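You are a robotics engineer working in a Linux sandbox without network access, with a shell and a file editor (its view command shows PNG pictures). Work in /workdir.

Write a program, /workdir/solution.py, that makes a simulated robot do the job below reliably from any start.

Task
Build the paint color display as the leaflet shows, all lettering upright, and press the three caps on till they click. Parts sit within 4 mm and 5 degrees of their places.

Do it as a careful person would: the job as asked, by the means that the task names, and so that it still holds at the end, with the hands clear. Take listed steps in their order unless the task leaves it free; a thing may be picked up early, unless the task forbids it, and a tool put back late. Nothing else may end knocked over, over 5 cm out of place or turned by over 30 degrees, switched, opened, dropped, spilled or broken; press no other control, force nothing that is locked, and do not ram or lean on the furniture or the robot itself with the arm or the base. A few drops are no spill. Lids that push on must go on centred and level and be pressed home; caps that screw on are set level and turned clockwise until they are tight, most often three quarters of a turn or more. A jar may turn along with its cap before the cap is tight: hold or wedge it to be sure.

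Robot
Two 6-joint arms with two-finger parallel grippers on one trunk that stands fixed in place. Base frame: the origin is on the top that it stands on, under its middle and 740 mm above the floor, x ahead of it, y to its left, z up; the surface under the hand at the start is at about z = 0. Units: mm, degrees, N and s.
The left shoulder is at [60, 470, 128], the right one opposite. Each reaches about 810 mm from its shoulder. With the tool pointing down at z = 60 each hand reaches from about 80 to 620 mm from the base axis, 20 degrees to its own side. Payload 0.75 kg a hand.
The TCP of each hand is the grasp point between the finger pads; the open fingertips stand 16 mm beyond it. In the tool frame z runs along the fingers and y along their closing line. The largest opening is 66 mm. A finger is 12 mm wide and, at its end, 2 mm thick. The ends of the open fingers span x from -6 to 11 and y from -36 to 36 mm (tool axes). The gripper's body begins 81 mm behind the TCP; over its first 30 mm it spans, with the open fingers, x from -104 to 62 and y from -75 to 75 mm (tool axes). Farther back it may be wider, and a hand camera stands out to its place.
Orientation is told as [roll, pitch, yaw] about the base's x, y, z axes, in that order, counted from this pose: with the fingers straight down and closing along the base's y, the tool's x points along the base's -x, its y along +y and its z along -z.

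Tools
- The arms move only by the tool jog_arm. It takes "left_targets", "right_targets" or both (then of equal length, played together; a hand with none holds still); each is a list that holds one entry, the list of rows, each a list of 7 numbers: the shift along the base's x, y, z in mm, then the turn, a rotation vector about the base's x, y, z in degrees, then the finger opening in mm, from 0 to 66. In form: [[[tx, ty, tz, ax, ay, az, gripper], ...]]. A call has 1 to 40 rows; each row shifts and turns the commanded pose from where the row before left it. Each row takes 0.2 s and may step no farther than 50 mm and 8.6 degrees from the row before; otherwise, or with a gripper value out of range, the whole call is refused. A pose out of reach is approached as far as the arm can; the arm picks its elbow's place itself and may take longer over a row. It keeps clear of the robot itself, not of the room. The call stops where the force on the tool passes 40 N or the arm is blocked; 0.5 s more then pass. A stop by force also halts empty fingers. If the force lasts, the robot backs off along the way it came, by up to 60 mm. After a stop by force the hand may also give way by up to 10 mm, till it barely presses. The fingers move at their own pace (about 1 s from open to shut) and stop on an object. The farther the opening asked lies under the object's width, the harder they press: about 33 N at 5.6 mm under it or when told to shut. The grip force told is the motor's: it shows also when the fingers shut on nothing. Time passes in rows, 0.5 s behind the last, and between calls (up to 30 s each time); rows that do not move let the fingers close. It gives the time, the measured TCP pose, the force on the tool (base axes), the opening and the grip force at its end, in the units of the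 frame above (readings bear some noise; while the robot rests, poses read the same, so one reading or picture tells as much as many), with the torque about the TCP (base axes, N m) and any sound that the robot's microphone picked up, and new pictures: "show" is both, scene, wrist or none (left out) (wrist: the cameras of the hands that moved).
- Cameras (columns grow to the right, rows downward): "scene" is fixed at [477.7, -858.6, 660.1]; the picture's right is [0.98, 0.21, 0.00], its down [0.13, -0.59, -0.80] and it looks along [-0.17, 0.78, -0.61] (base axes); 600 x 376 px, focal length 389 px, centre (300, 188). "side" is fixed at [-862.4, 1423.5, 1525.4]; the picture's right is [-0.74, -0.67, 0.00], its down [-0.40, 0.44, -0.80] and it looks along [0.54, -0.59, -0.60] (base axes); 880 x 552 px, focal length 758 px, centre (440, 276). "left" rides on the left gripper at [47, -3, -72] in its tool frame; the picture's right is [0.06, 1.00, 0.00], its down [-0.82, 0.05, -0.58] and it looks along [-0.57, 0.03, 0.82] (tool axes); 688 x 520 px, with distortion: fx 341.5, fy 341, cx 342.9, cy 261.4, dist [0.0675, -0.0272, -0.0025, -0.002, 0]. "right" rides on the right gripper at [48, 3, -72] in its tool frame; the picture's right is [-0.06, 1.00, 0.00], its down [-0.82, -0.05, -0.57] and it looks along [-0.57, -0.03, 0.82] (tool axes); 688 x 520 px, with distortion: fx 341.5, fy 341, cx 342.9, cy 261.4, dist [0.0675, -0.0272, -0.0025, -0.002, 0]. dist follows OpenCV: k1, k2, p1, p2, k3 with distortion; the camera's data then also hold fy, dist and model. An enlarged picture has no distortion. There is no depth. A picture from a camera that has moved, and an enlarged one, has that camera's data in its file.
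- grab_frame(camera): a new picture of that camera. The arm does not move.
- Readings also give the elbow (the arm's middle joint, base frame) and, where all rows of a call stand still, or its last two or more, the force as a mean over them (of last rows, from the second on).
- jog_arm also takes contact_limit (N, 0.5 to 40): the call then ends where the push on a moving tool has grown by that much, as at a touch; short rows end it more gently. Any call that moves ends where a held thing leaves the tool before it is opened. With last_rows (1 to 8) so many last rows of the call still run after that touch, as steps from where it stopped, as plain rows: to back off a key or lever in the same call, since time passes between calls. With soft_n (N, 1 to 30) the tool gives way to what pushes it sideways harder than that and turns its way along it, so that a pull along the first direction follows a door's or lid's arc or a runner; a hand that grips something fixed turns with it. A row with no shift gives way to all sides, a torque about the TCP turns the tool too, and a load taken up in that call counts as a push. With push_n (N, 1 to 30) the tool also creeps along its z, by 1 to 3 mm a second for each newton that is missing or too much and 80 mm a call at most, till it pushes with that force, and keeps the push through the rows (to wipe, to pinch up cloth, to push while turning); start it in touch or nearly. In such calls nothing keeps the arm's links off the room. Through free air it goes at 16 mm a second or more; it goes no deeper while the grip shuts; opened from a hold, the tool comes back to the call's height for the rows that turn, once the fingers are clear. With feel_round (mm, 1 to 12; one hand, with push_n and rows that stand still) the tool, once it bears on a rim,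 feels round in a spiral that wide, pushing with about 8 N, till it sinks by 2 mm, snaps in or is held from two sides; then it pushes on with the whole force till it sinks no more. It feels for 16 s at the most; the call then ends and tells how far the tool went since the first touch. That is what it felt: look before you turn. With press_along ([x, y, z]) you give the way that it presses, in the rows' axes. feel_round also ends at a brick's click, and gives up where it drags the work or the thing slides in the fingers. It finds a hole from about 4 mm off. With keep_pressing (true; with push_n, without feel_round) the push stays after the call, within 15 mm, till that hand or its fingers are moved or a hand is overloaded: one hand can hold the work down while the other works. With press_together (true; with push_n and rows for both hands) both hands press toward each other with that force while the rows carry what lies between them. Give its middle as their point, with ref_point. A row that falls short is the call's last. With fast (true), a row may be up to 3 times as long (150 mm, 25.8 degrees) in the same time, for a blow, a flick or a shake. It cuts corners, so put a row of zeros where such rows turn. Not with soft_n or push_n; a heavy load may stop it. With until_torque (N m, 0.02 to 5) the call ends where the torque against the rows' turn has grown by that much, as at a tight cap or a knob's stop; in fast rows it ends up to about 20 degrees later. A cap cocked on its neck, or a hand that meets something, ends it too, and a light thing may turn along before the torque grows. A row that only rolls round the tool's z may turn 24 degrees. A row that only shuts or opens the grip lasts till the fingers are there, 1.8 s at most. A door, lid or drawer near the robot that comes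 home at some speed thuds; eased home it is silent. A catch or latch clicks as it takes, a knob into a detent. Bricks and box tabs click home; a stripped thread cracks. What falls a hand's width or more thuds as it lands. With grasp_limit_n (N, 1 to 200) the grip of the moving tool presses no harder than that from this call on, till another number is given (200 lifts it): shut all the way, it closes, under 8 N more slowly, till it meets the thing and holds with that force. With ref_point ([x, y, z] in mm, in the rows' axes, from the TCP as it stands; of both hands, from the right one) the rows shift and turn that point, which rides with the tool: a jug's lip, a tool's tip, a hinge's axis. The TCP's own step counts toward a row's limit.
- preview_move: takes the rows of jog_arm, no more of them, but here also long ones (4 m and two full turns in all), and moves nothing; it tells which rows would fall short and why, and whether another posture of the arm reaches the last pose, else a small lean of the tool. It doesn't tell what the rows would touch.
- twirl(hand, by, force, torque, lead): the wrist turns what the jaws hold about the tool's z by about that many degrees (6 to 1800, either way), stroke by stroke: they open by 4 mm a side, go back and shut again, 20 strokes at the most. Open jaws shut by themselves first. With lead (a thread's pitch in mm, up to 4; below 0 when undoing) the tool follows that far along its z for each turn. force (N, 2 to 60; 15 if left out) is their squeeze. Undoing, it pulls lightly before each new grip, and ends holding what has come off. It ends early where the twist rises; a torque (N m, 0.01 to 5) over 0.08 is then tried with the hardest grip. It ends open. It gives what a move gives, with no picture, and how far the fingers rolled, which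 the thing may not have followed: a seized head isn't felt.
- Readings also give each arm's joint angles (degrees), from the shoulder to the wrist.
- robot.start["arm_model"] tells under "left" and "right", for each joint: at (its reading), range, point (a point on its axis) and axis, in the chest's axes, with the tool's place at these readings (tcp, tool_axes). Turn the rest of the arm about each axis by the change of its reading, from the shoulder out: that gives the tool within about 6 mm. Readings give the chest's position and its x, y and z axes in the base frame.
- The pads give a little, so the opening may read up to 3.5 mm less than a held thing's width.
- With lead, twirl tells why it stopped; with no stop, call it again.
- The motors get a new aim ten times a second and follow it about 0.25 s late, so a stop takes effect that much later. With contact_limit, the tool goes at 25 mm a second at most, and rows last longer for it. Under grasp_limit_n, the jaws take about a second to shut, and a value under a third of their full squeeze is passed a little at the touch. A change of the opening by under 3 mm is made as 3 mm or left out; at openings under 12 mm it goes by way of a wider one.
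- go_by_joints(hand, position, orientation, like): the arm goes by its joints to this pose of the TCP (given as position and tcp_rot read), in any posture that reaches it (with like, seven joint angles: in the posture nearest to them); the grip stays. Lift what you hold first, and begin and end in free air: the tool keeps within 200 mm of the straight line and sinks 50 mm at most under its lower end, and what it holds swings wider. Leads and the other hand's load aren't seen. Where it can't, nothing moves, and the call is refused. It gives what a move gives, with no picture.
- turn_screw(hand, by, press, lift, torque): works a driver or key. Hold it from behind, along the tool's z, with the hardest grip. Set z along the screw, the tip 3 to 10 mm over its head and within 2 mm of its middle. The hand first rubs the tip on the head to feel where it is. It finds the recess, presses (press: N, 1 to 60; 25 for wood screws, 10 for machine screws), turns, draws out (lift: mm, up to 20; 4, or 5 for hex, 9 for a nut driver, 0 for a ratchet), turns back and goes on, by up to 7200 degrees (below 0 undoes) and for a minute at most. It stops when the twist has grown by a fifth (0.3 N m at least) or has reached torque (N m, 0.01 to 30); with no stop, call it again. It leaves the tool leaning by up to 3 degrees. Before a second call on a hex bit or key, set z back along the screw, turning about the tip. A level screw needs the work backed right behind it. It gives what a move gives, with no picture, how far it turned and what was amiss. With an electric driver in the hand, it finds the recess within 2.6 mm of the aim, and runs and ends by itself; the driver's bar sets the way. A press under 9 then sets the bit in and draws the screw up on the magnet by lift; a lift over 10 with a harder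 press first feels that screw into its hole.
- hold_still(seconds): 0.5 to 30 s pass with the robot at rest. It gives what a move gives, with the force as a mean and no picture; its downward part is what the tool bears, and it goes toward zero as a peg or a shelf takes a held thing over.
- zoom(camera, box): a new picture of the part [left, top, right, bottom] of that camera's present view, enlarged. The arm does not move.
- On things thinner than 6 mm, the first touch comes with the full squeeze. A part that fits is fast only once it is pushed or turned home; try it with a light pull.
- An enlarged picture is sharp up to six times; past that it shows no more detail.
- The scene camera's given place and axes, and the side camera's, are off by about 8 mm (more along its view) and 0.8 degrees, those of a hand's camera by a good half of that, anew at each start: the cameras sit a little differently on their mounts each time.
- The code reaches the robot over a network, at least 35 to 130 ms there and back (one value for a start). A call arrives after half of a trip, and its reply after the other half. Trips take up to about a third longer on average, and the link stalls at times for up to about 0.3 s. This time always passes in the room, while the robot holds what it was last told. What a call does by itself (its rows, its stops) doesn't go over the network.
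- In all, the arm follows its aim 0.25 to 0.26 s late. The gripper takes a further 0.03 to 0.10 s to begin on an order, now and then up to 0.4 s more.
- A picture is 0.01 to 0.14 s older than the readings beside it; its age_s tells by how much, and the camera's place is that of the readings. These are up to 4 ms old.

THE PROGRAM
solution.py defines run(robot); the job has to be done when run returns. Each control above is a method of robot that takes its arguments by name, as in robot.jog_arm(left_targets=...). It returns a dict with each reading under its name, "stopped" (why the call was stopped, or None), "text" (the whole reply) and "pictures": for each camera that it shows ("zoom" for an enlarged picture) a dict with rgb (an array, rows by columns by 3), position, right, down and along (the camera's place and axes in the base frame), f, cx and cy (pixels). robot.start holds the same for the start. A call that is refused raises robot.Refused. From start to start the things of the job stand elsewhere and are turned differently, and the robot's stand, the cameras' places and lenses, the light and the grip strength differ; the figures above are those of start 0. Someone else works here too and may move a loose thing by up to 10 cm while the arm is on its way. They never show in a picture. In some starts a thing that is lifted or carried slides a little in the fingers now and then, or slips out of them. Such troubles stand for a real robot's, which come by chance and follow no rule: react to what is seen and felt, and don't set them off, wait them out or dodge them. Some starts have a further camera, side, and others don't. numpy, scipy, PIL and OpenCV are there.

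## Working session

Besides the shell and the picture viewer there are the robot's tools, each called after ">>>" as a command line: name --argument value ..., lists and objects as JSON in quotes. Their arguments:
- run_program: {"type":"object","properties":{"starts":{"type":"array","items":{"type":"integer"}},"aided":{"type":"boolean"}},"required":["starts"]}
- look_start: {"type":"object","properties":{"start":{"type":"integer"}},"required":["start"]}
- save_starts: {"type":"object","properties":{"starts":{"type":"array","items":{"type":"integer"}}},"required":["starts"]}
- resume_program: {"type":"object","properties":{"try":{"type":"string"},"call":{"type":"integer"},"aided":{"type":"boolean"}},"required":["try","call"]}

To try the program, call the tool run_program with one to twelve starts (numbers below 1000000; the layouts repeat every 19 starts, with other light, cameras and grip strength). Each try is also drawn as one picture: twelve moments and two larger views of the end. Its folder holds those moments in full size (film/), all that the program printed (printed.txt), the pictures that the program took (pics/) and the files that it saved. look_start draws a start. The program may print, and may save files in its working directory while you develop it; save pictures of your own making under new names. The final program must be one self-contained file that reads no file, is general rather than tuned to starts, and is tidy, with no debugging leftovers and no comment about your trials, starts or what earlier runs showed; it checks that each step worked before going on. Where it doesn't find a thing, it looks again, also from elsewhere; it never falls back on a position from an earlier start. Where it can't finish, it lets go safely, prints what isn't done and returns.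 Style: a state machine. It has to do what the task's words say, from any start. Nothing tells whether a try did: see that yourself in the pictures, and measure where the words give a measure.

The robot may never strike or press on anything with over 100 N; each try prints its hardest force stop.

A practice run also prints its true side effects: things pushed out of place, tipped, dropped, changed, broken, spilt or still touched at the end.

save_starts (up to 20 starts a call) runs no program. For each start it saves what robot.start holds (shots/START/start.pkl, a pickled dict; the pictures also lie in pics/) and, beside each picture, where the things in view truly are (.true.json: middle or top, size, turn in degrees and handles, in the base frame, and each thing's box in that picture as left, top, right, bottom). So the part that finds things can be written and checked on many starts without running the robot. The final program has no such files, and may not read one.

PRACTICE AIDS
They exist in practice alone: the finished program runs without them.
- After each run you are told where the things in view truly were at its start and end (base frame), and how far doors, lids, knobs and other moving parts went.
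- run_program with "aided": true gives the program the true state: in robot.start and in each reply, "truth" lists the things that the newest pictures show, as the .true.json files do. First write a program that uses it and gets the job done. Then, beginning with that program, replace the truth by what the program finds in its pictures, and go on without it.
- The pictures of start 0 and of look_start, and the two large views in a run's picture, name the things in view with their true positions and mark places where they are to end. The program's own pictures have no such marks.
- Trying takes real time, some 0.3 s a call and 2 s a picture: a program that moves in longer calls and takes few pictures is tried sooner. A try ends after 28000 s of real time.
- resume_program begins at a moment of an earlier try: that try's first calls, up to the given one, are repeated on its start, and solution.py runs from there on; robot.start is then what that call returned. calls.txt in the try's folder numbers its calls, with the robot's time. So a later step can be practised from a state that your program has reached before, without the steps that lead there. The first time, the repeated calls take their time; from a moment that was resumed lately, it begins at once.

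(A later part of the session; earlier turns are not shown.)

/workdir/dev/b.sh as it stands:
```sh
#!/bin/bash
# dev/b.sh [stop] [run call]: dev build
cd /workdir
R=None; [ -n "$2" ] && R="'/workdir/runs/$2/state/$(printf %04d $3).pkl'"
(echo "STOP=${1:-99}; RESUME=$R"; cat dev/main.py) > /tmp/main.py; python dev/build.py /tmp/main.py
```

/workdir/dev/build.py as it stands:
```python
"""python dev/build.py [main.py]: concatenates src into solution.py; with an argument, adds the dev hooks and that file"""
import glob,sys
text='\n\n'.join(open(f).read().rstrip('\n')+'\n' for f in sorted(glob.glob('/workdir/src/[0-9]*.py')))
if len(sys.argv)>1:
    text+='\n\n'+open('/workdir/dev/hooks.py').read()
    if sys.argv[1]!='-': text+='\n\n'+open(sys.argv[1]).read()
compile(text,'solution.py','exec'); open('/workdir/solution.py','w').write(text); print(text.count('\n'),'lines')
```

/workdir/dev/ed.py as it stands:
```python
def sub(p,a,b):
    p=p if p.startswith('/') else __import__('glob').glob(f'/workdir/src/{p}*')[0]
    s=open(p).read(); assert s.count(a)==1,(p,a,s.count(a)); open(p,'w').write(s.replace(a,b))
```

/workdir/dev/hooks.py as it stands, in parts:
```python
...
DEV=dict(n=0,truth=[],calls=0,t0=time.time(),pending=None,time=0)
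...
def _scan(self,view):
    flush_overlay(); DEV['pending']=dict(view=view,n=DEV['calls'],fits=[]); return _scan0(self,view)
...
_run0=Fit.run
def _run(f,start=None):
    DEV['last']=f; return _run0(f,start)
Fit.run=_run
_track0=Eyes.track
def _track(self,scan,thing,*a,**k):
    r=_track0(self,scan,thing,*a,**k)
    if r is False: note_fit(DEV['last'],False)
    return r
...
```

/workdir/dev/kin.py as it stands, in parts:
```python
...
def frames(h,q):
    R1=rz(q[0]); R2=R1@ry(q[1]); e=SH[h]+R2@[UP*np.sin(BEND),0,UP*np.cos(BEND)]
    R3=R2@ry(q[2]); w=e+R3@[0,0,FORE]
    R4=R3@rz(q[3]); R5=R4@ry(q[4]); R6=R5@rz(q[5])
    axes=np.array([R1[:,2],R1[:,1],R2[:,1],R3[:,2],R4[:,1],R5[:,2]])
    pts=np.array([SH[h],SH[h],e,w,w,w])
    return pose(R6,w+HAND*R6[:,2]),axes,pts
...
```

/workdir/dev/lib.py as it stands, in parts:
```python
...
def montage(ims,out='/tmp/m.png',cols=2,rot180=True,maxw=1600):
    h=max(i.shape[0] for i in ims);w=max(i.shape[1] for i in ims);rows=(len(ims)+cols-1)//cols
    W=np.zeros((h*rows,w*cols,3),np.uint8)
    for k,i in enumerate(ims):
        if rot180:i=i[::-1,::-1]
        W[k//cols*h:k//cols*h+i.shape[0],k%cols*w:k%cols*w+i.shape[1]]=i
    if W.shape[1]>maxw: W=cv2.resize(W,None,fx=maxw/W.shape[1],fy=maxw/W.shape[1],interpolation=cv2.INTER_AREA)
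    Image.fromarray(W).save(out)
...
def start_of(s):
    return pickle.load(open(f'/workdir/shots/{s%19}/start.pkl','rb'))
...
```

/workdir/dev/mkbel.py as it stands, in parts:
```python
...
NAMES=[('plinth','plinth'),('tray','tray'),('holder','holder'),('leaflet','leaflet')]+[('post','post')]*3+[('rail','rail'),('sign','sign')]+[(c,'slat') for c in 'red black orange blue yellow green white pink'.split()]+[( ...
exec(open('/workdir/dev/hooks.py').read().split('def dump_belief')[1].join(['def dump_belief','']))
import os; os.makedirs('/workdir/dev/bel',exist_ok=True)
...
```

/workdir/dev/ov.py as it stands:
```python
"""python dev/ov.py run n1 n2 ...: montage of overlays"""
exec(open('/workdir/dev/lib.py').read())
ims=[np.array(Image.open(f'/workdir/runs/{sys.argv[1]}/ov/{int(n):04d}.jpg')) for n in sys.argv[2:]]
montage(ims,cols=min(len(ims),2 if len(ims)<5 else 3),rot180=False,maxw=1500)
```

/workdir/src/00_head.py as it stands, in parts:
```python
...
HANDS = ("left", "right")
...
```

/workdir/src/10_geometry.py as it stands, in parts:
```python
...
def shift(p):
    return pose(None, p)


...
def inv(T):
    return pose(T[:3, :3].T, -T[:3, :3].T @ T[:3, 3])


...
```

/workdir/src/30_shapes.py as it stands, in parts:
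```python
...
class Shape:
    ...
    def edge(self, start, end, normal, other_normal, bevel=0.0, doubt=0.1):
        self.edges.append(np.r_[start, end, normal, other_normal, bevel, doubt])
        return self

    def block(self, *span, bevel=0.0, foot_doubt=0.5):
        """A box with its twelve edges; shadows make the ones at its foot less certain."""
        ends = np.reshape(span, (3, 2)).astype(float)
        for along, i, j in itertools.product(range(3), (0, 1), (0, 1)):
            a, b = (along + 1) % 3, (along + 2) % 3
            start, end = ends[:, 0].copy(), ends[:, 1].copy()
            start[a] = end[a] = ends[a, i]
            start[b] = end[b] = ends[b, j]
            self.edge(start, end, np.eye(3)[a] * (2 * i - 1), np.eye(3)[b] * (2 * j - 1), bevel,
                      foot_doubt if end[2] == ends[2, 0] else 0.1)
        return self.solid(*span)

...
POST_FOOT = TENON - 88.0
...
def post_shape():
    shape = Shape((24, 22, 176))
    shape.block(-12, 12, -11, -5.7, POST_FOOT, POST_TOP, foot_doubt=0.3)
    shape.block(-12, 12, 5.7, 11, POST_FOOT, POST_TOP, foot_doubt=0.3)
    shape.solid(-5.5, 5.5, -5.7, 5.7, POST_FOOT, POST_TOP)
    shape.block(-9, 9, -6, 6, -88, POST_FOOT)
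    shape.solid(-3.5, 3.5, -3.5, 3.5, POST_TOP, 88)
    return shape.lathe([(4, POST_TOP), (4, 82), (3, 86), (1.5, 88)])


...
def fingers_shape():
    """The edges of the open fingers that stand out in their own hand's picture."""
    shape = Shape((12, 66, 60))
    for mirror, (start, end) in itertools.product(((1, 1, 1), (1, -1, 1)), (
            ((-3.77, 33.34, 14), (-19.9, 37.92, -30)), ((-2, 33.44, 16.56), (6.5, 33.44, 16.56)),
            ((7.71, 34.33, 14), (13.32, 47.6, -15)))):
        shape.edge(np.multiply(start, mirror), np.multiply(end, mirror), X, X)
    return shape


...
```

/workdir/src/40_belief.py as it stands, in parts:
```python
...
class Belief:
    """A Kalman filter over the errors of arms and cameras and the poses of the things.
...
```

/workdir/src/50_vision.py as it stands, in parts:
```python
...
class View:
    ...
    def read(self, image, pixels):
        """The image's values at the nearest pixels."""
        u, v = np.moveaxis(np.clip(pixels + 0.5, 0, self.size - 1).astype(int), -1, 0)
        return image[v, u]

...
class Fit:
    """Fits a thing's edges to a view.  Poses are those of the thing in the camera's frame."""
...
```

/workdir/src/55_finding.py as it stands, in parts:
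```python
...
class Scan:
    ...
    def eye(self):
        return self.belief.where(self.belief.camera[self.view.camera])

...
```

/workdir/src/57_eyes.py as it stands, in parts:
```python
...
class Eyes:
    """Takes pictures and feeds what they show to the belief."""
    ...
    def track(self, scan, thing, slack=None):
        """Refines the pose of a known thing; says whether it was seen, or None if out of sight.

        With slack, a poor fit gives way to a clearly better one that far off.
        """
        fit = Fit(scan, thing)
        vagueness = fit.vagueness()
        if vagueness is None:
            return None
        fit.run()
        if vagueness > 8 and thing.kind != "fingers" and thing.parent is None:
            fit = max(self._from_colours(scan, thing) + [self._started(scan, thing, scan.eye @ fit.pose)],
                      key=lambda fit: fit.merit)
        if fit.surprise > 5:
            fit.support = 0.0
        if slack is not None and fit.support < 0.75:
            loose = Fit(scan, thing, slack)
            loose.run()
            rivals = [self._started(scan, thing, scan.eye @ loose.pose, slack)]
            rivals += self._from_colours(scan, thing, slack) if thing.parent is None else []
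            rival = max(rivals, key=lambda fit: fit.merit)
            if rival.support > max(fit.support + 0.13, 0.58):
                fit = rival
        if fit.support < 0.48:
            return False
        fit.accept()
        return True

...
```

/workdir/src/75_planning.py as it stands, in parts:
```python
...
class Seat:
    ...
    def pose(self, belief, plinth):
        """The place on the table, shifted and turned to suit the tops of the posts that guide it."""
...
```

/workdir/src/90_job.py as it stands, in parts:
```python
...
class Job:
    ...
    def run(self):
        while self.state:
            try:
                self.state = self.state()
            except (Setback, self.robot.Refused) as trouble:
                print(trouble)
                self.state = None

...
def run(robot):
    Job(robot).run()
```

View /tmp/m.png

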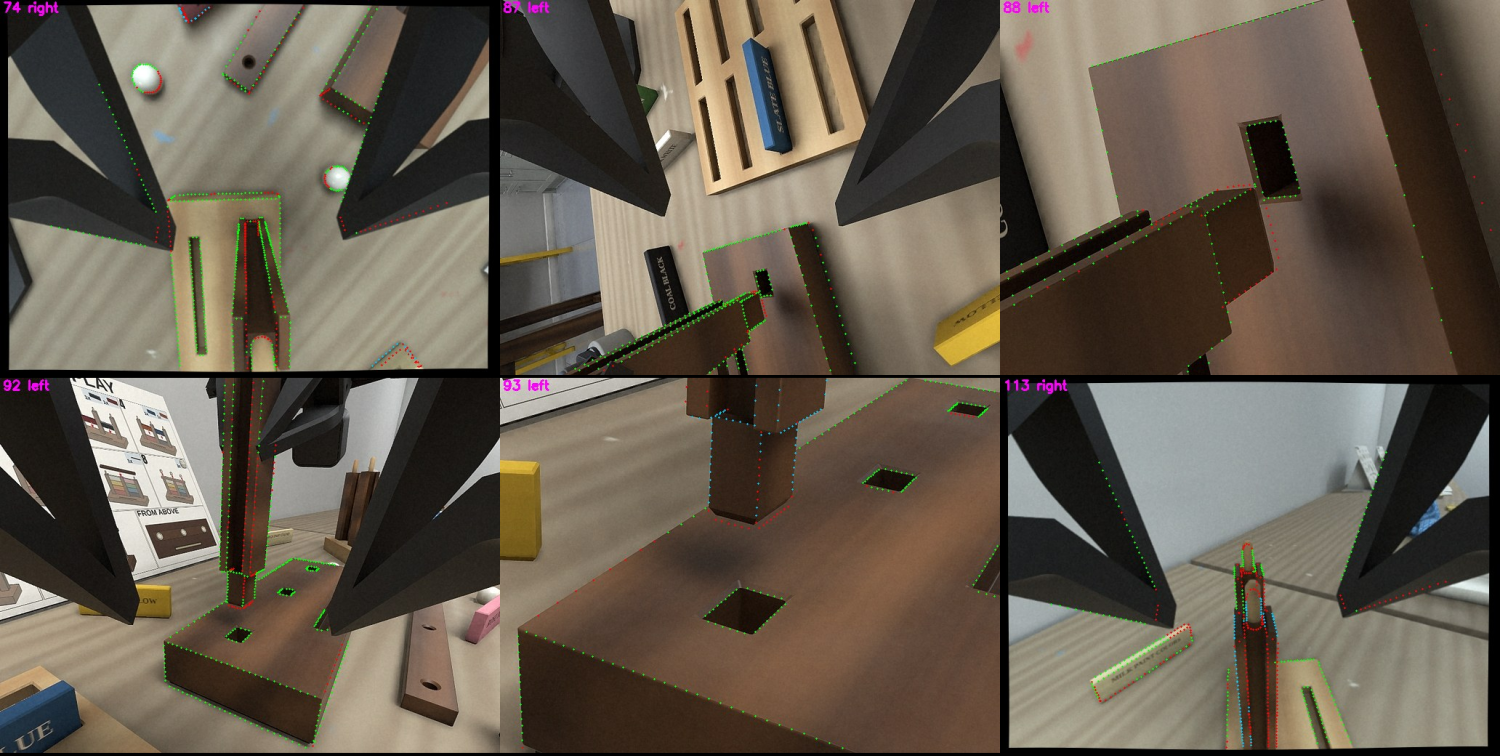

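```bash
cd /workdir; grep -E "f342" runs/018_start18/printed.txt | cut -c1-170 | head -12; ls runs/018_start18/pics | head -5; python dev/ov.py 018_start18 $(ls runs/018_start18/ov | head -2 | sed 's/.jpg//')
```

```text
[11 18s]   pic10 right f342 right:0.58/1.4 plinth:0.69/1.3/17.1mm leaflet:0.94/0.1/6.0mm
[22 31s]   pic19 right f342 right:0.60/0.3 plinth:0.66/2.0/3.3mm leaflet:0.85/0.3/0.4mm cap:0.73/1.9/1.0mm cap:0.55/0.8/0.3mm
[23 31s]   pic22 right f342 right:0.62/0.3 plinth:0.59/3.3/7.6mm black:0.69/2.2/1.3mm pink:0.55/2.5/2.8mm cap:0.84/2.2/1.0mm !cap:0.47/1.3/0.8mm !cap:0.00/7.5/337.7mm rai
[31 44s]   pic28 right f342 right:0.57/0.2 leaflet:0.91/1.4/4.5mm !cap:0.34/1.0/1.5mm cap:0.56/1.6/1.5mm !plinth:0.00/1.1/40.2mm !cap:0.00/0.2/6.9mm holder:0.72/0.4/2.0mm
[32 44s]   pic31 right f342 right:0.59/0.2 plinth:0.79/1.0/2.3mm holder:0.87/1.2/0.8mm leaflet:0.88/0.3/0.3mm rail:0.72/0.2/2.2mm post:0.68/1.1/0.8mm post:0.70/1.4/0.5mm 
[38 53s]   pic35 right f342 right:0.58/0.2 holder:0.78/1.1/1.5mm post:0.58/1.8/0.9mm
[41 58s]   pic38 right f342 right:0.62/0.2 holder:0.81/2.4/3.2mm post:0.69/0.7/0.2mm post:0.58/2.4/0.6mm !sign:0.13/0.4/0.3mm !sign:0.00/0.7/4.8mm
[47 69s]   pic41 right f342 right:0.66/0.1 plinth:0.85/1.1/2.1mm holder:0.58/0.2/0.1mm leaflet:0.74/0.0/0.0mm post:0.56/1.6/0.6mm !sign:0.27/0.8/0.8mm !cap:0.42/1.2/0.4mm
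[50 75s]   pic47 left f342 left:0.94/1.1 plinth:0.82/2.8/19.2mm holder:0.84/1.0/1.3mm leaflet:0.78/1.0/1.0mm !rail:0.51/0.2/2.4mm black:0.50/1.0/0.6mm yellow:0.64/1.3/0.6
[53 81s]   pic50 left f342 left:0.97/0.1 plinth:0.77/3.0/3.9mm leaflet:0.91/0.3/0.1mm red:0.73/1.2/3.7mm blue:0.77/1.1/3.4mm yellow:0.74/2.6/2.1mm cap:0.49/1.1/0.5mm !rai
[54 81s]   pic53 left f342 left:0.87/0.1 plinth:0.68/0.8/1.6mm tray:0.91/0.4/0.2mm holder:0.83/1.1/0.5mm rail:0.83/2.8/1.0mm post:0.73/1.0/0.4mm !post:0.37/0.6/0.2mm blac
[60 92s]   pic57 left f342 left:0.89/0.1 plinth:0.66/0.8/2.0mm tray:0.91/1.2/0.8mm leaflet:0.97/0.1/0.1mm red:0.85/0.9/0.7mm blue:0.81/0.9/0.3mm yellow:0.87/2.2/1.6mm gre
000_left.json
000_left.png
000_right.json
000_right.png
000_scene.json
```

View /tmp/m.png

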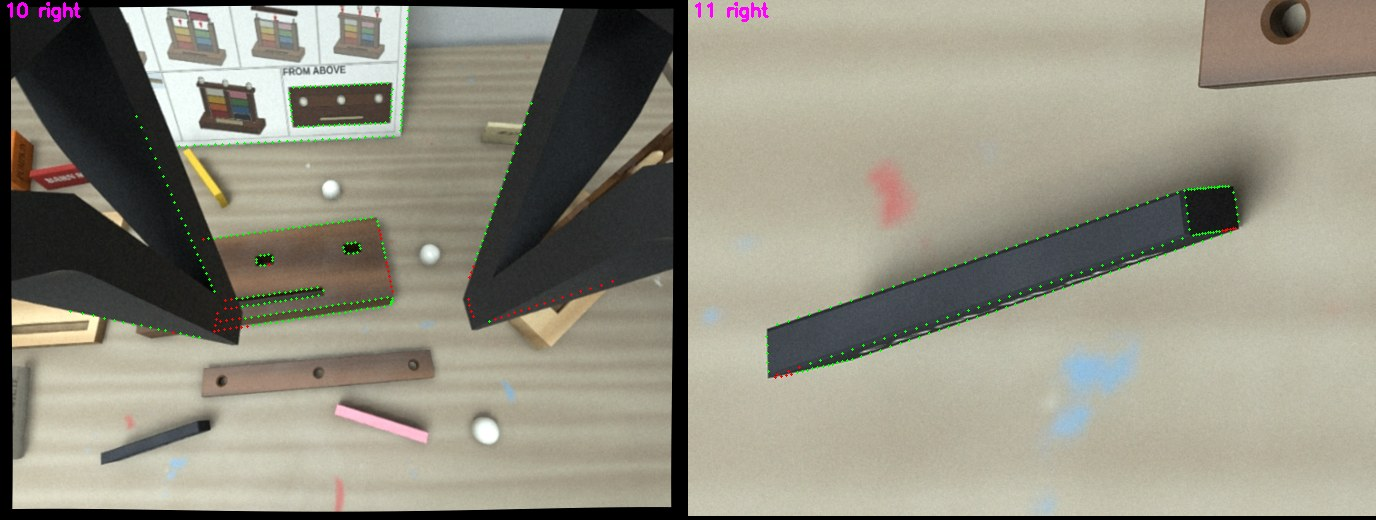

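```bash
cd /workdir; cat > /tmp/a.py <<'E'
exec(open('/workdir/dev/lib.py').read())
import json
def pic(path):
    j=json.load(open(path[:-4]+'.json')); return j,np.array(Image.open(path).convert('RGB'))
print(pic('/workdir/runs/018_start18/pics/000_right.png')[0])
res=[]
for s in range(19):
    st=start_of(s)
    for h in HANDS:
        b=Belief(st)
        class R: start=st
        e=Eyes(R,b); sc=e._scan(e.frames[h]); f=Fit(sc,b.fingers[h]); f.run(); s0=f.support
        fits=[f]
        for dz in(-16,-8,0,8,16):
            g=Fit(sc,b.fingers[h]); g.expected=shift(Z*dz)@g.expected; g.pose=g.expected; g.run(); g.expected=f.expected; fits.append(g)
        g=max(fits,key=lambda f:f.support); res.append((s,h[0],round(s0,2),round(g.support,2),np.round((g.pose@inv(g.expected))[:3,3],1).tolist(),round(g.surprise,1)))
print([r for r in res if r[2]<.85 or r[3]<.88]); print(np.std([r[4] for r in res],0))
E
python /tmp/a.py
```

```text
{'position': [296.9, -79.0, 293.1], 'right': [0.0581, 0.9983, -0.0108], 'down': [0.8214, -0.0417, 0.5689], 'along': [0.5674, -0.0419, -0.8224], 'f': 341.5, 'cx': 342.9, 'cy': 261.4, 'fy': 341.0, 'dist': [0.0675, -0.0272, -0.0025, -0.002, 0], 'model': 'radial', 'age_s': 0.036}
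[(2, 'l', np.float64(0.65), np.float64(0.94), [1.3, -5.0, 6.0], np.float64(2.0)), (2, 'r', np.float64(0.4), np.float64(0.92), [-5.6, 0.7, -12.2], np.float64(2.4)), (3, 'l', np.float64(0.38), np.float64(0.81), [4.5, -3.9, -6.8], np.float64(2.1)), (5, 'r', np.float64(0.43), np.float64(0.64), [-4.3, 0.9, -12.4], np.float64(2.3)), (7, 'r', np.float64(0.76), np.float64(0.89), [2.6, -0.0, 15.5], np.float64(2.4)), (8, 'l', np.float64(0.87), np.float64(0.87), [0.5, -1.1, 7.0], np.float64(1.4)), (8, 'r', np.float64(0.77), np.float64(0.77), [-2.2, -0.9, -1.2], np.float64(0.9)), (11, 'l', np.float64(0.65), np.float64(0.86), [-1.1, -4.9, 2.8], np.float64(1.7)), (14, 'r', np.float64(0.76), np.float64(0.76), [-3.0, 2.3, -4.0], np.float64(1.3)), (15, 'r', np.float64(0.81), np.float64(0.81), [-2.0, -4.2, -1.8], np.float64(1.5)), (16, 'l', np.float64(0.48), np.float64(0.92), [-4.9, -1.4, -9.8], np.float64(2.1)), (17, 'r', np.float64(0.86), np.float64(0.86), [-0.6, -4.8, -0.6], np.float64(1.7)), (18, 'r', np.float64(0.51), np.float64(0.72), [-2.8, 0.9, -18.2], np.float64(2.9))]
[2.53 2.6  6.73]
```

```bash
cd /workdir; python - <<'E'
exec(open('/workdir/dev/ed.py').read())
sub('30','''    for mirror, (start, end) in itertools.product(((1, 1, 1), (1, -1, 1)), (
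            ((-3.77, 33.34, 14), (-19.9, 37.92, -30)), ((-2, 33.44, 16.56), (6.5, 33.44, 16.56)),
            ((7.71, 34.33, 14), (13.32, 47.6, -15)))):
        shape.edge(np.multiply(start, mirror), np.multiply(end, mirror), X, X)
''','''    for mirror, (start, end, out) in itertools.product(np.array([(1, 1, 1), (1, -1, 1)]), (
            ((-3.77, 33.34, 14), (-19.9, 37.92, -30), -X), ((-2, 33.44, 16.56), (6.5, 33.44, 16.56), Z - Y),
            ((7.71, 34.33, 14), (13.32, 47.6, -15), X))):
        shape.edge(start * mirror, end * mirror, -Z, Z + 0.3 * out * mirror)
''')
E
python /tmp/a.py | tail -2 | sed 's/np.float64//g'
```

```text
[(5, 'r', (0.87), (0.87), [-7.6, -1.0, -4.7], (2.4)), (8, 'r', (0.8), (0.8), [-2.3, -1.0, -1.2], (1.1)), (14, 'r', (0.81), (0.81), [-3.4, 2.5, -4.0], (1.6))]
[2.74 2.68 6.13]
```

```bash
cd /workdir; python - <<'E'
exec(open('/workdir/dev/lib.py').read())
import os
print([f for f in sorted(os.listdir('runs/018_start18/pics')) if f.endswith('png')][-14:])
L=lambda n:np.array(Image.open(f'runs/018_start18/ov/{n:04d}.jpg'))
g=lambda im:np.clip((im/255.)**.6*300,0,255).astype(np.uint8)
up=lambda im:cv2.resize(g(im),None,fx=2.4,fy=2.4,interpolation=cv2.INTER_CUBIC)
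montage([up(L(93)[20:370,210:510]),up(L(88)[130:480,180:480])],rot180=False)
E
```

```text
['088_side.png', '092_right.png', '093_zoom.png', '104_zoom.png', '108_zoom.png', '109_zoom.png', '114_zoom.png', '115_zoom.png', '124_zoom.png', '125_zoom.png', '127_zoom.png', '128_zoom.png', '138_right.png', '139_zoom.png']
```

View /tmp/m.png

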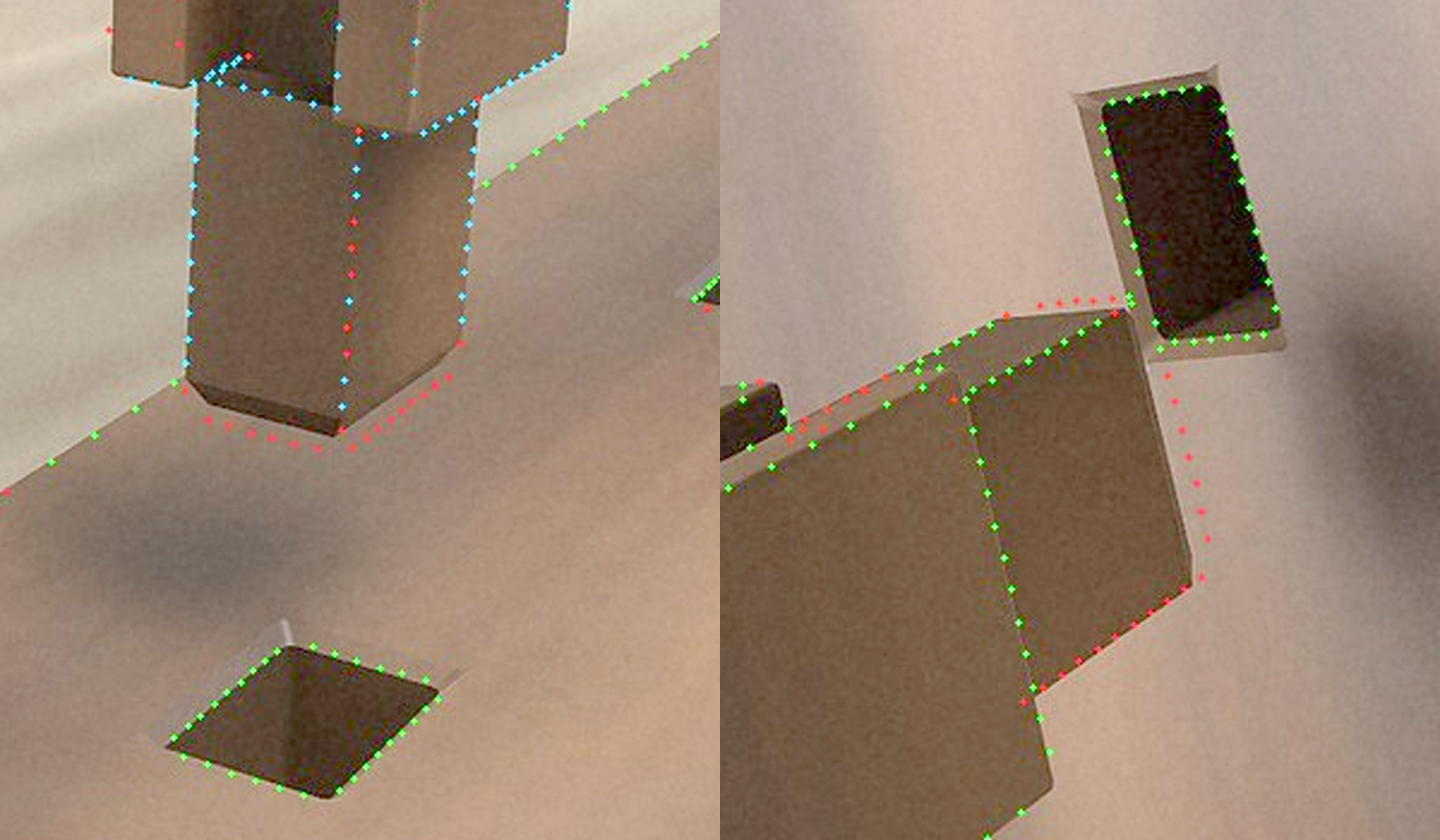

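```bash
cd /workdir; python - <<'E'
exec(open('/workdir/dev/ed.py').read())
sub('30','def block(self, *span, bevel=0.0, foot_doubt=0.5):','def block(self, *span, bevel=0.0, foot_bevel=0.0, foot_doubt=0.5):')
sub('30','''            self.edge(start, end, np.eye(3)[a] * (2 * i - 1), np.eye(3)[b] * (2 * j - 1), bevel,
                      foot_doubt if end[2] == ends[2, 0] else 0.1)''','''            self.edge(start, end, np.eye(3)[a] * (2 * i - 1), np.eye(3)[b] * (2 * j - 1),
                      *((max(bevel, foot_bevel), foot_doubt) if end[2] == ends[2, 0] else (bevel, 0.1)))''')
sub('30','shape.block(-9, 9, -6, 6, -88, POST_FOOT)','shape.block(-9, 9, -6, 6, -88, POST_FOOT, foot_bevel=1.8)')
sub('57','if fit.support < 0.48:','if fit.support < (0.72 if thing.kind == "fingers" else 0.48):')
sub('/workdir/dev/hooks.py',"DEV['last']=f; return _run0(f,start)","DEV.setdefault('last',f); return _run0(f,start)")
sub('/workdir/dev/hooks.py',"    r=_track0(","    DEV.pop('last',None); r=_track0(")
E
cat > dev/log.sh <<'E'
#!/bin/bash
# dev/log.sh run [from-pattern] [width]
sed -n "/${2:-STATE choose}/,\$p" /workdir/runs/$1/printed.txt | grep -v '^ *$' | sed 's/ cpu [0-9]*//; s/ [0-9]*s\]/]/; s/  */ /g' | cut -c1-${3:-200}
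E
chmod +x dev/log.sh; dev/b.sh 7
```

```text
2043 lines
```

>>> run_program --starts '[18]' --aided true

```text
start 18: the program ran to its end; ended at 741 s after 366 calls; force stops 0; side effects: none; picture: runs/019_start18/film.png
truly, at the start (base frame, mm): display plinth middle [336.0, 25.0, 17.0], turned -85.0 degrees; title sign middle [525.0, -332.0, 16.0], turned 81.0 degrees; top rail middle [227.0, -30.0, 6.0], turned -89.0 degrees; grooved post middle [313.0, -250.0, 93.0], turned -55.0 degrees; grooved post middle [351.0, -304.0, 93.0], turned -55.0 degrees; grooved post middle [389.0, -357.0, 93.0], turned -55.0 degrees; red sample slat middle [498.0, 288.0, 16.0], turned -81.0 degrees; orange sample slat middle [524.0, 369.0, 16.0], turned -166.0 degrees; yellow sample slat middle [481.0, 111.0, 16.0], turned 34.0 degrees; white sample slat middle [208.0, 277.0, 16.0], turned -168.0 degrees; black sample slat middle [173.0, 124.0, 16.0], turned -76.0 degrees; blue sample slat middle [376.0, 266.0, 22.0], turned -90.0 degrees; green sample slat middle [153.0, 359.0, 16.0], turned 19.0 degrees; pink sample slat middle [176.0, -88.0, 16.0], turned -110.0 degrees; china post cap middle [456.0, -53.0, 12.0], turned -91.0 degrees; china post cap middle [163.0, -191.0, 12.0], turned 66.0 degrees
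truly, at the end (base frame, mm): display plinth middle [336.0, 25.0, 17.0], turned -85.0 degrees; title sign middle [525.0, -332.0, 16.0], turned 81.0 degrees; top rail middle [227.0, -30.0, 6.0], turned -89.0 degrees; grooved post middle [341.0, 125.0, 99.0], turned 95.0 degrees; grooved post middle [349.0, 26.0, 99.0], turned 95.0 degrees; grooved post middle [358.0, -74.0, 99.0], turned -85.0 degrees; red sample slat middle [345.0, 75.0, 50.0], turned -86.0 degrees; orange sample slat middle [345.0, 75.0, 82.0], turned 94.0 degrees; yellow sample slat middle [481.0, 111.0, 16.0], turned 34.0 degrees; white sample slat middle [208.0, 277.0, 16.0], turned -168.0 degrees; black sample slat middle [353.0, -24.0, 50.0], turned -85.0 degrees; blue sample slat middle [353.0, -24.0, 82.0], turned -85.0 degrees; green sample slat middle [153.0, 359.0, 16.0], turned 19.0 degrees; pink sample slat middle [176.0, -88.0, 16.0], turned -110.0 degrees; china post cap middle [163.0, -191.0, 12.0], turned 66.0 degrees; china post cap middle [354.0, -167.0, 12.0], turned 15.0 degrees
```

```bash
cd /workdir; dev/log.sh 019_start18 | grep -v "STATE choose" | head -120
```

```text
[71] STATE pick 0 post post 0.8 Rx0p45 seat 
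[75] pic74 right f342 right:0.97/0.1 plinth:0.61/1.8/3.5mm holder:0.80/1.2/1.1mm rail:0.50/1.1/0.5mm post:0.61/1.7/0.6mm sign:0.49/0.8/0.5mm !pink:0.34/0.5/0.2mm !cap:0.46/1.2/1.1mm cap:0.71/0.2/0.1mm
[81] pic75 right f551 post:0.53/0.8/0.0mm
[81] TRUTH plinth [336.0, 25.0, 17.0] -85.0
[81] STATE insert 0 post post 0.1 Rx-1p45 seat 
[88] pic85 scene f2649 !plinth:0.44/2.5/0.8mm post:0.56/1.1/0.8mm
[89] pic88 left f348 plinth:0.82/1.7/2.5mm post:0.70/1.3/0.4mm
[93] pic89 left f1313 plinth:0.71/1.7/0.2mm post:0.64/1.4/0.1mm
[94] pic93 left f1316 !plinth:0.89/1.5/2.8mm post:0.56/1.1/1.7mm
[98] pic94 left f1324 plinth:0.68/0.8/0.2mm post:0.59/0.5/0.0mm
[102] aligned 0.4 h 5.5 sd [0.47 0.29 0.49]
[103] swung: depth 4.4
[104] pic98 left f1558 plinth:0.71/0.4/0.1mm post:0.62/0.5/0.1mm
[104] seen: depth 4.6 [ 0.65 -0.08 19.38 0.63 0.5 -0.06]
[105] down: height -1.0 release 0.0
[108] pic104 left f1558 plinth:0.56/0.4/0.1mm post:0.58/0.9/0.3mm
[108] TRUTH plinth [336.0, 25.0, 17.0] -85.0 grooved[-99,14,82]y0t0
[108] STATE pick 1 post post 0.2 Rx0p30 seat 
[113] pic112 right f342 right:0.92/0.4 holder:0.85/0.8/1.0mm post:0.63/2.4/0.8mm post:0.63/2.0/0.5mm sign:0.55/1.4/0.7mm post:0.63/0.6/0.2mm
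[119] pic113 right f639 post:0.58/1.4/0.1mm
[119] TRUTH plinth [336.0, 25.0, 17.0] -85.0 grooved[-99,14,82]y0t0
[119] STATE insert 1 post post 0.0 Rx-1p30 seat 
[126] pic123 scene f2695 plinth:0.49/1.7/0.6mm post:0.60/2.1/1.2mm post:0.54/2.3/1.9mm
[127] pic126 left f422 plinth:0.76/1.9/3.3mm post:0.94/0.7/0.3mm post:0.69/3.3/1.0mm
[130] pic127 left f1352 plinth:0.65/0.7/0.1mm post:0.53/1.0/0.1mm
[131] pic130 left f348 plinth:0.75/1.1/1.3mm post:0.49/0.6/0.1mm post:0.70/3.8/1.1mm
[134] pic131 left f1401 plinth:0.86/0.3/0.0mm post:0.59/1.0/0.0mm
[135] pic134 left f348 plinth:0.73/0.5/0.1mm post:0.54/0.4/0.0mm post:0.69/0.8/0.2mm
[136] aligned 0.16 h 4.7 sd [0.26 0.37 0.37]
[137] swung: depth 5.2
[138] pic135 left f1631 plinth:0.85/0.2/0.0mm post:0.50/0.5/0.1mm
[139] pic138 left f348 plinth:0.73/1.0/0.1mm post:0.54/0.7/0.1mm post:0.67/1.6/0.4mm
[139] seen: depth 5.4 [-0.18 -0.3 18.59 0.68 1.01 -0.31]
[140] down: height -0.3 release 0.0
[143] pic139 left f1677 plinth:0.76/0.0/0.0mm !post:0.43/0.5/0.1mm
[143] TRUTH plinth [336.0, 25.0, 17.0] -85.0 grooved[-99,14,82]y0t0 grooved[0,13,82]y-1t0
[143] STATE pick 2 post post 0.1 Rx0p0 seat 
[150] pic149 right f342 right:0.94/0.4 holder:0.94/0.6/1.0mm post:0.64/1.4/0.2mm sign:0.68/1.4/0.7mm post:0.63/0.4/0.1mm
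[155] pic150 right f934 post:0.52/1.6/0.1mm
[155] TRUTH plinth [336.0, 25.0, 17.0] -85.0 grooved[-99,14,82]y0t0 grooved[0,13,82]y-1t0
[155] STATE insert 2 post post 0.0 Rx1p0 seat 
[161] pic158 scene f2719 plinth:0.52/0.4/0.0mm post:0.61/0.6/0.2mm post:0.54/2.0/1.0mm post:0.54/1.6/1.2mm
[162] pic161 left f438 plinth:0.82/0.7/0.7mm post:0.83/1.2/0.6mm post:0.83/1.5/0.7mm
[166] pic162 left f1266 plinth:0.85/1.0/0.2mm post:0.66/1.4/0.1mm
[167] pic166 left f429 plinth:0.85/0.9/1.2mm post:0.79/1.6/0.7mm post:0.62/1.8/0.7mm
[177] pic167 left f1265 plinth:0.86/0.9/0.0mm !post:0.44/1.2/0.1mm
[178] pic177 left f457 plinth:0.86/1.0/0.2mm post:0.93/0.3/0.1mm post:0.63/0.8/0.4mm
[181] aligned 0.42 h 8.6 sd [0.43 0.39 0.25]
[182] swung: depth 3.6
[183] pic178 left f1374 plinth:0.85/1.0/0.1mm !post:0.45/0.9/0.2mm
[184] pic183 left f500 plinth:0.89/0.4/0.1mm post:0.95/0.2/0.0mm post:0.59/1.2/0.4mm
[184] seen: depth 3.7 [ 0.36 1.1 20.25 -0.7 -0.82 -0.01]
[185] down: height -0.0 release 0.0
[188] pic184 left f1454 plinth:0.83/1.0/0.1mm !post:0.40/0.6/0.2mm
[188] TRUTH plinth [336.0, 25.0, 17.0] -85.0 grooved[-99,14,82]y0t0 grooved[0,13,82]y-1t0 grooved[101,13,82]y0t0
[188] STATE pick 3 red red 1.2 Lx-10p12 seat 
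[193] pic192 left f342 left:0.94/0.1 tray:0.82/0.8/1.0mm leaflet:0.59/0.2/0.2mm !red:0.46/0.8/0.2mm orange:0.59/0.6/0.1mm blue:0.59/0.7/0.2mm red:0.76/0.9/6.2mm red:0.76/0.2/0.6mm
[198] pic193 left f668 red:0.88/0.6/0.3mm
[198] TRUTH plinth [336.0, 25.0, 17.0] -85.0 grooved[-99,14,82]y0t0 grooved[0,13,82]y-1t0 grooved[101,13,82]y0t0
[198] STATE insert 3 red red 1.2 Lx-9p12 seat 
[206] pic203 scene f3083 !plinth:0.46/0.4/0.0mm post:0.69/0.5/0.1mm !post:0.48/0.7/0.2mm post:0.55/1.8/0.9mm red:0.98/1.1/1.7mm
[209] pic206 right f778 post:0.63/1.5/2.7mm post:0.64/1.5/0.4mm red:0.71/0.3/0.2mm
[213] pic209 right f582 plinth:0.77/1.1/1.9mm post:0.53/3.3/0.8mm post:0.49/1.6/0.4mm red:0.67/1.1/4.1mm
[217] pic213 right f714 post:0.60/1.3/2.0mm post:0.61/1.6/0.5mm red:0.87/1.7/3.5mm
[221] pic217 right f587 plinth:0.81/1.0/1.4mm post:0.54/1.6/0.4mm post:0.50/0.9/0.2mm red:0.66/1.6/2.9mm
[221] aligned 0.42 h 6.4 sd [0.42 0.6 0.48]
[222] swung: depth 6.6
[223] pic221 right f699 plinth:0.85/0.5/0.1mm post:0.52/1.6/0.2mm post:0.51/0.7/0.1mm red:0.65/1.1/0.6mm
[223] seen: depth 6.4 [ 0.02 -0.18 123.56 0.99 -1.21 -0.06]
[224] down: height 57.4 release 58.66666666666667
[227] pic223 right f722 plinth:0.78/0.9/0.1mm post:0.52/1.1/0.1mm !post:0.45/1.0/0.0mm red:0.57/0.7/0.2mm
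[227] TRUTH plinth [336.0, 25.0, 17.0] -85.0 grooved[-99,14,82]y-1t0 grooved[0,13,82]y0t0 grooved[101,13,82]y0t0 red[-49,13,33]y0t0
[227] STATE pick 4 black black 1.8 Rx-20p24 seat 
[233] pic232 right f342 right:0.94/0.3 plinth:0.77/0.2/0.3mm tray:0.68/0.5/1.0mm rail:0.82/1.9/0.9mm black:0.83/1.2/0.2mm !pink:0.29/0.4/0.1mm !pink:0.29/0.4/0.1mm black:0.84/0.4/0.0mm
[239] pic233 right f609 black:0.50/0.5/0.1mm
[239] TRUTH plinth [336.0, 25.0, 17.0] -85.0 grooved[-99,14,82]y-1t0 grooved[0,13,82]y0t0 grooved[101,13,82]y0t0 red[-49,13,33]y0t0
[239] STATE insert 4 black black 1.5 Rx-20p24 seat 
[245] pic242 scene f3083 plinth:0.67/0.3/0.0mm post:0.61/0.7/0.1mm post:0.54/0.3/0.2mm black:0.50/1.6/0.6mm
[248] pic245 left f621 post:0.63/1.0/0.5mm post:0.59/1.5/0.7mm black:0.83/2.1/0.9mm
[251] pic248 left f743 post:0.61/1.7/2.4mm post:0.57/1.5/0.5mm black:0.70/2.4/1.5mm
[254] pic251 left f617 post:0.63/1.0/0.6mm post:0.59/1.2/0.6mm black:0.87/2.2/1.3mm
[260] pic254 left f738 post:0.60/1.3/1.6mm post:0.59/1.2/0.3mm black:0.75/2.0/1.6mm
[268] aligned 1.49 h 4.3 sd [0.49 0.63 0.54]
[269] swung: depth 6.7
[270] pic260 left f876 post:0.60/1.2/0.3mm post:0.55/0.9/0.1mm black:0.57/1.0/0.5mm
[270] seen: depth 6.6 [ -0.46 2.14 123.35 0.15 -1.25 -0.11]
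[271] down: height 72.8 release 73.33333333333334
[274] pic270 left f906 !post:0.11/0.7/0.2mm !post:0.27/3.2/1.2mm black:0.54/0.6/0.2mm
[274] TRUTH plinth [336.0, 25.0, 17.0] -85.0 grooved[-99,14,82]y-1t0 grooved[0,14,82]y0t0 grooved[101,13,82]y-1t0 red[-49,13,33]y0t0 black[50,14,33]y0t0
[274] STATE pick 5 orange orange 0.6 Lx-10p12 seat 
[278] pic277 left f342 left:0.83/0.3 tray:0.75/1.7/2.2mm leaflet:0.92/0.3/0.2mm orange:0.56/0.4/0.2mm !blue:0.47/1.5/0.3mm blue:0.69/0.5/1.0mm orange:0.80/1.0/7.3mm
[285] pic278 left f651 orange:0.81/1.2/0.1mm
[285] TRUTH plinth [336.0, 25.0, 17.0] -85.0 grooved[-99,14,82]y-1t0 grooved[0,14,82]y0t0 grooved[101,13,82]y-1t0 red[-49,13,33]y0t0 black[50,14,33]y0t0
[285] STATE insert 5 orange orange 0.6 Lx-11p12 seat 
[294] pic291 scene f3099 !plinth:0.47/0.3/0.0mm post:0.80/0.5/0.0mm post:0.52/0.4/0.1mm post:0.57/0.6/0.0mm orange:0.84/1.5/2.1mm
[297] pic294 right f615 plinth:0.95/0.2/0.4mm post:0.55/1.7/0.8mm post:0.54/3.5/1.0mm orange:0.58/1.3/0.8mm
[300] pic297 right f592 post:0.61/0.9/0.9mm post:0.56/1.5/0.4mm orange:0.79/1.3/3.4mm
[303] pic300 right f589 plinth:0.71/0.8/1.3mm post:0.63/0.4/0.1mm post:0.50/3.4/0.6mm orange:0.67/1.9/2.2mm
[309] pic303 right f650 post:0.62/1.0/1.2mm post:0.55/0.9/0.2mm orange:0.81/1.9/1.7mm
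[311] aligned 0.4 h 6.7 sd [0.41 0.6 0.3 ]
[312] swung: depth 6.5
[313] pic309 right f813 post:0.60/0.9/0.2mm post:0.55/0.9/0.1mm orange:0.67/1.6/1.0mm
[313] seen: depth 6.9 [-1.36 -0.16 91.08 0.49 -0.59 -0.06]
[314] down: height 28.0 release 28.363636363636367
[317] pic313 right f825 post:0.50/1.2/0.2mm !post:0.29/1.5/0.2mm orange:0.64/2.4/0.6mm
[317] TRUTH plinth [336.0, 25.0, 17.0] -85.0 grooved[-99,14,82]y0t0 grooved[0,13,82]y0t0 grooved[101,13,82]y-1t0 red[-49,13,33]y0t0 orange[-49,14,65]y0t0 black[50,13,33]y0t0
[317] STATE pick 6 blue blue 1.9 Lx10p24 seat 
[322] pic321 left f342 left:0.93/0.1 tray:0.83/0.6/0.3mm blue:0.64/1.8/0.5mm white:0.58/1.2/0.4mm blue:0.82/0.3/13.7mm
[322] pic322 left f614 blue:0.75/2.1/5.1mm
[322] TRUTH plinth [336.0, 25.0, 17.0] -85.0 grooved[-99,14,82]y0t0 grooved[0,13,82]y0t0 grooved[101,13,82]y-1t0 red[-49,13,33]y0t0 orange[-49,14,65]y0t0 black[50,13,33]y0t0
[322] STATE pick 6 blue blue 2.7 Lx10p24 seat 
[326] pic325 left f342 left:0.94/0.1 tray:0.83/0.6/0.1mm blue:0.55/0.4/0.1mm white:0.58/0.5/0.1mm blue:0.94/0.7/15.6mm
[326] pic326 left f631 blue:0.89/1.1/1.3mm
[326] TRUTH plinth [336.0, 25.0, 17.0] -85.0 grooved[-99,14,82]y0t0 grooved[0,13,82]y0t0 grooved[101,13,82]y-1t0 red[-49,13,33]y0t0 orange[-49,14,65]y0t0 black[50,13,33]y0t0
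[326] STATE pick 6 blue blue 1.9 Lx10p24 seat 
[330] pic329 left f342 left:0.94/0.1 tray:0.83/0.5/0.1mm blue:0.89/0.6/0.8mm white:0.61/0.3/0.0mm blue:0.90/0.2/0.1mm
[335] pic330 left f600 blue:0.70/0.5/0.2mm
[335] TRUTH plinth [336.0, 25.0, 17.0] -85.0 grooved[-99,14,82]y0t0 grooved[0,13,82]y0t0 grooved[101,13,82]y-1t0 red[-49,13,33]y0t0 orange[-49,14,65]y0t0 black[50,13,33]y0t0
[335] STATE insert 6 blue blue 1.6 Lx9p24 seat 
[343] pic340 scene f3099 plinth:0.69/0.2/0.0mm post:0.58/0.5/0.1mm post:0.57/0.5/0.1mm blue:0.74/1.2/2.1mm
```

```bash
cd /workdir; python - <<'E'
exec(open('/workdir/dev/lib.py').read())
L=lambda n:np.array(Image.open(f'runs/019_start18/ov/{n:04d}.jpg'))
g=lambda im:np.clip((im/255.)**.7*290,0,255).astype(np.uint8)
montage([g(L(n)) for n in(221,254,303,321)],rot180=False)
E
```

```text
(no output)
```

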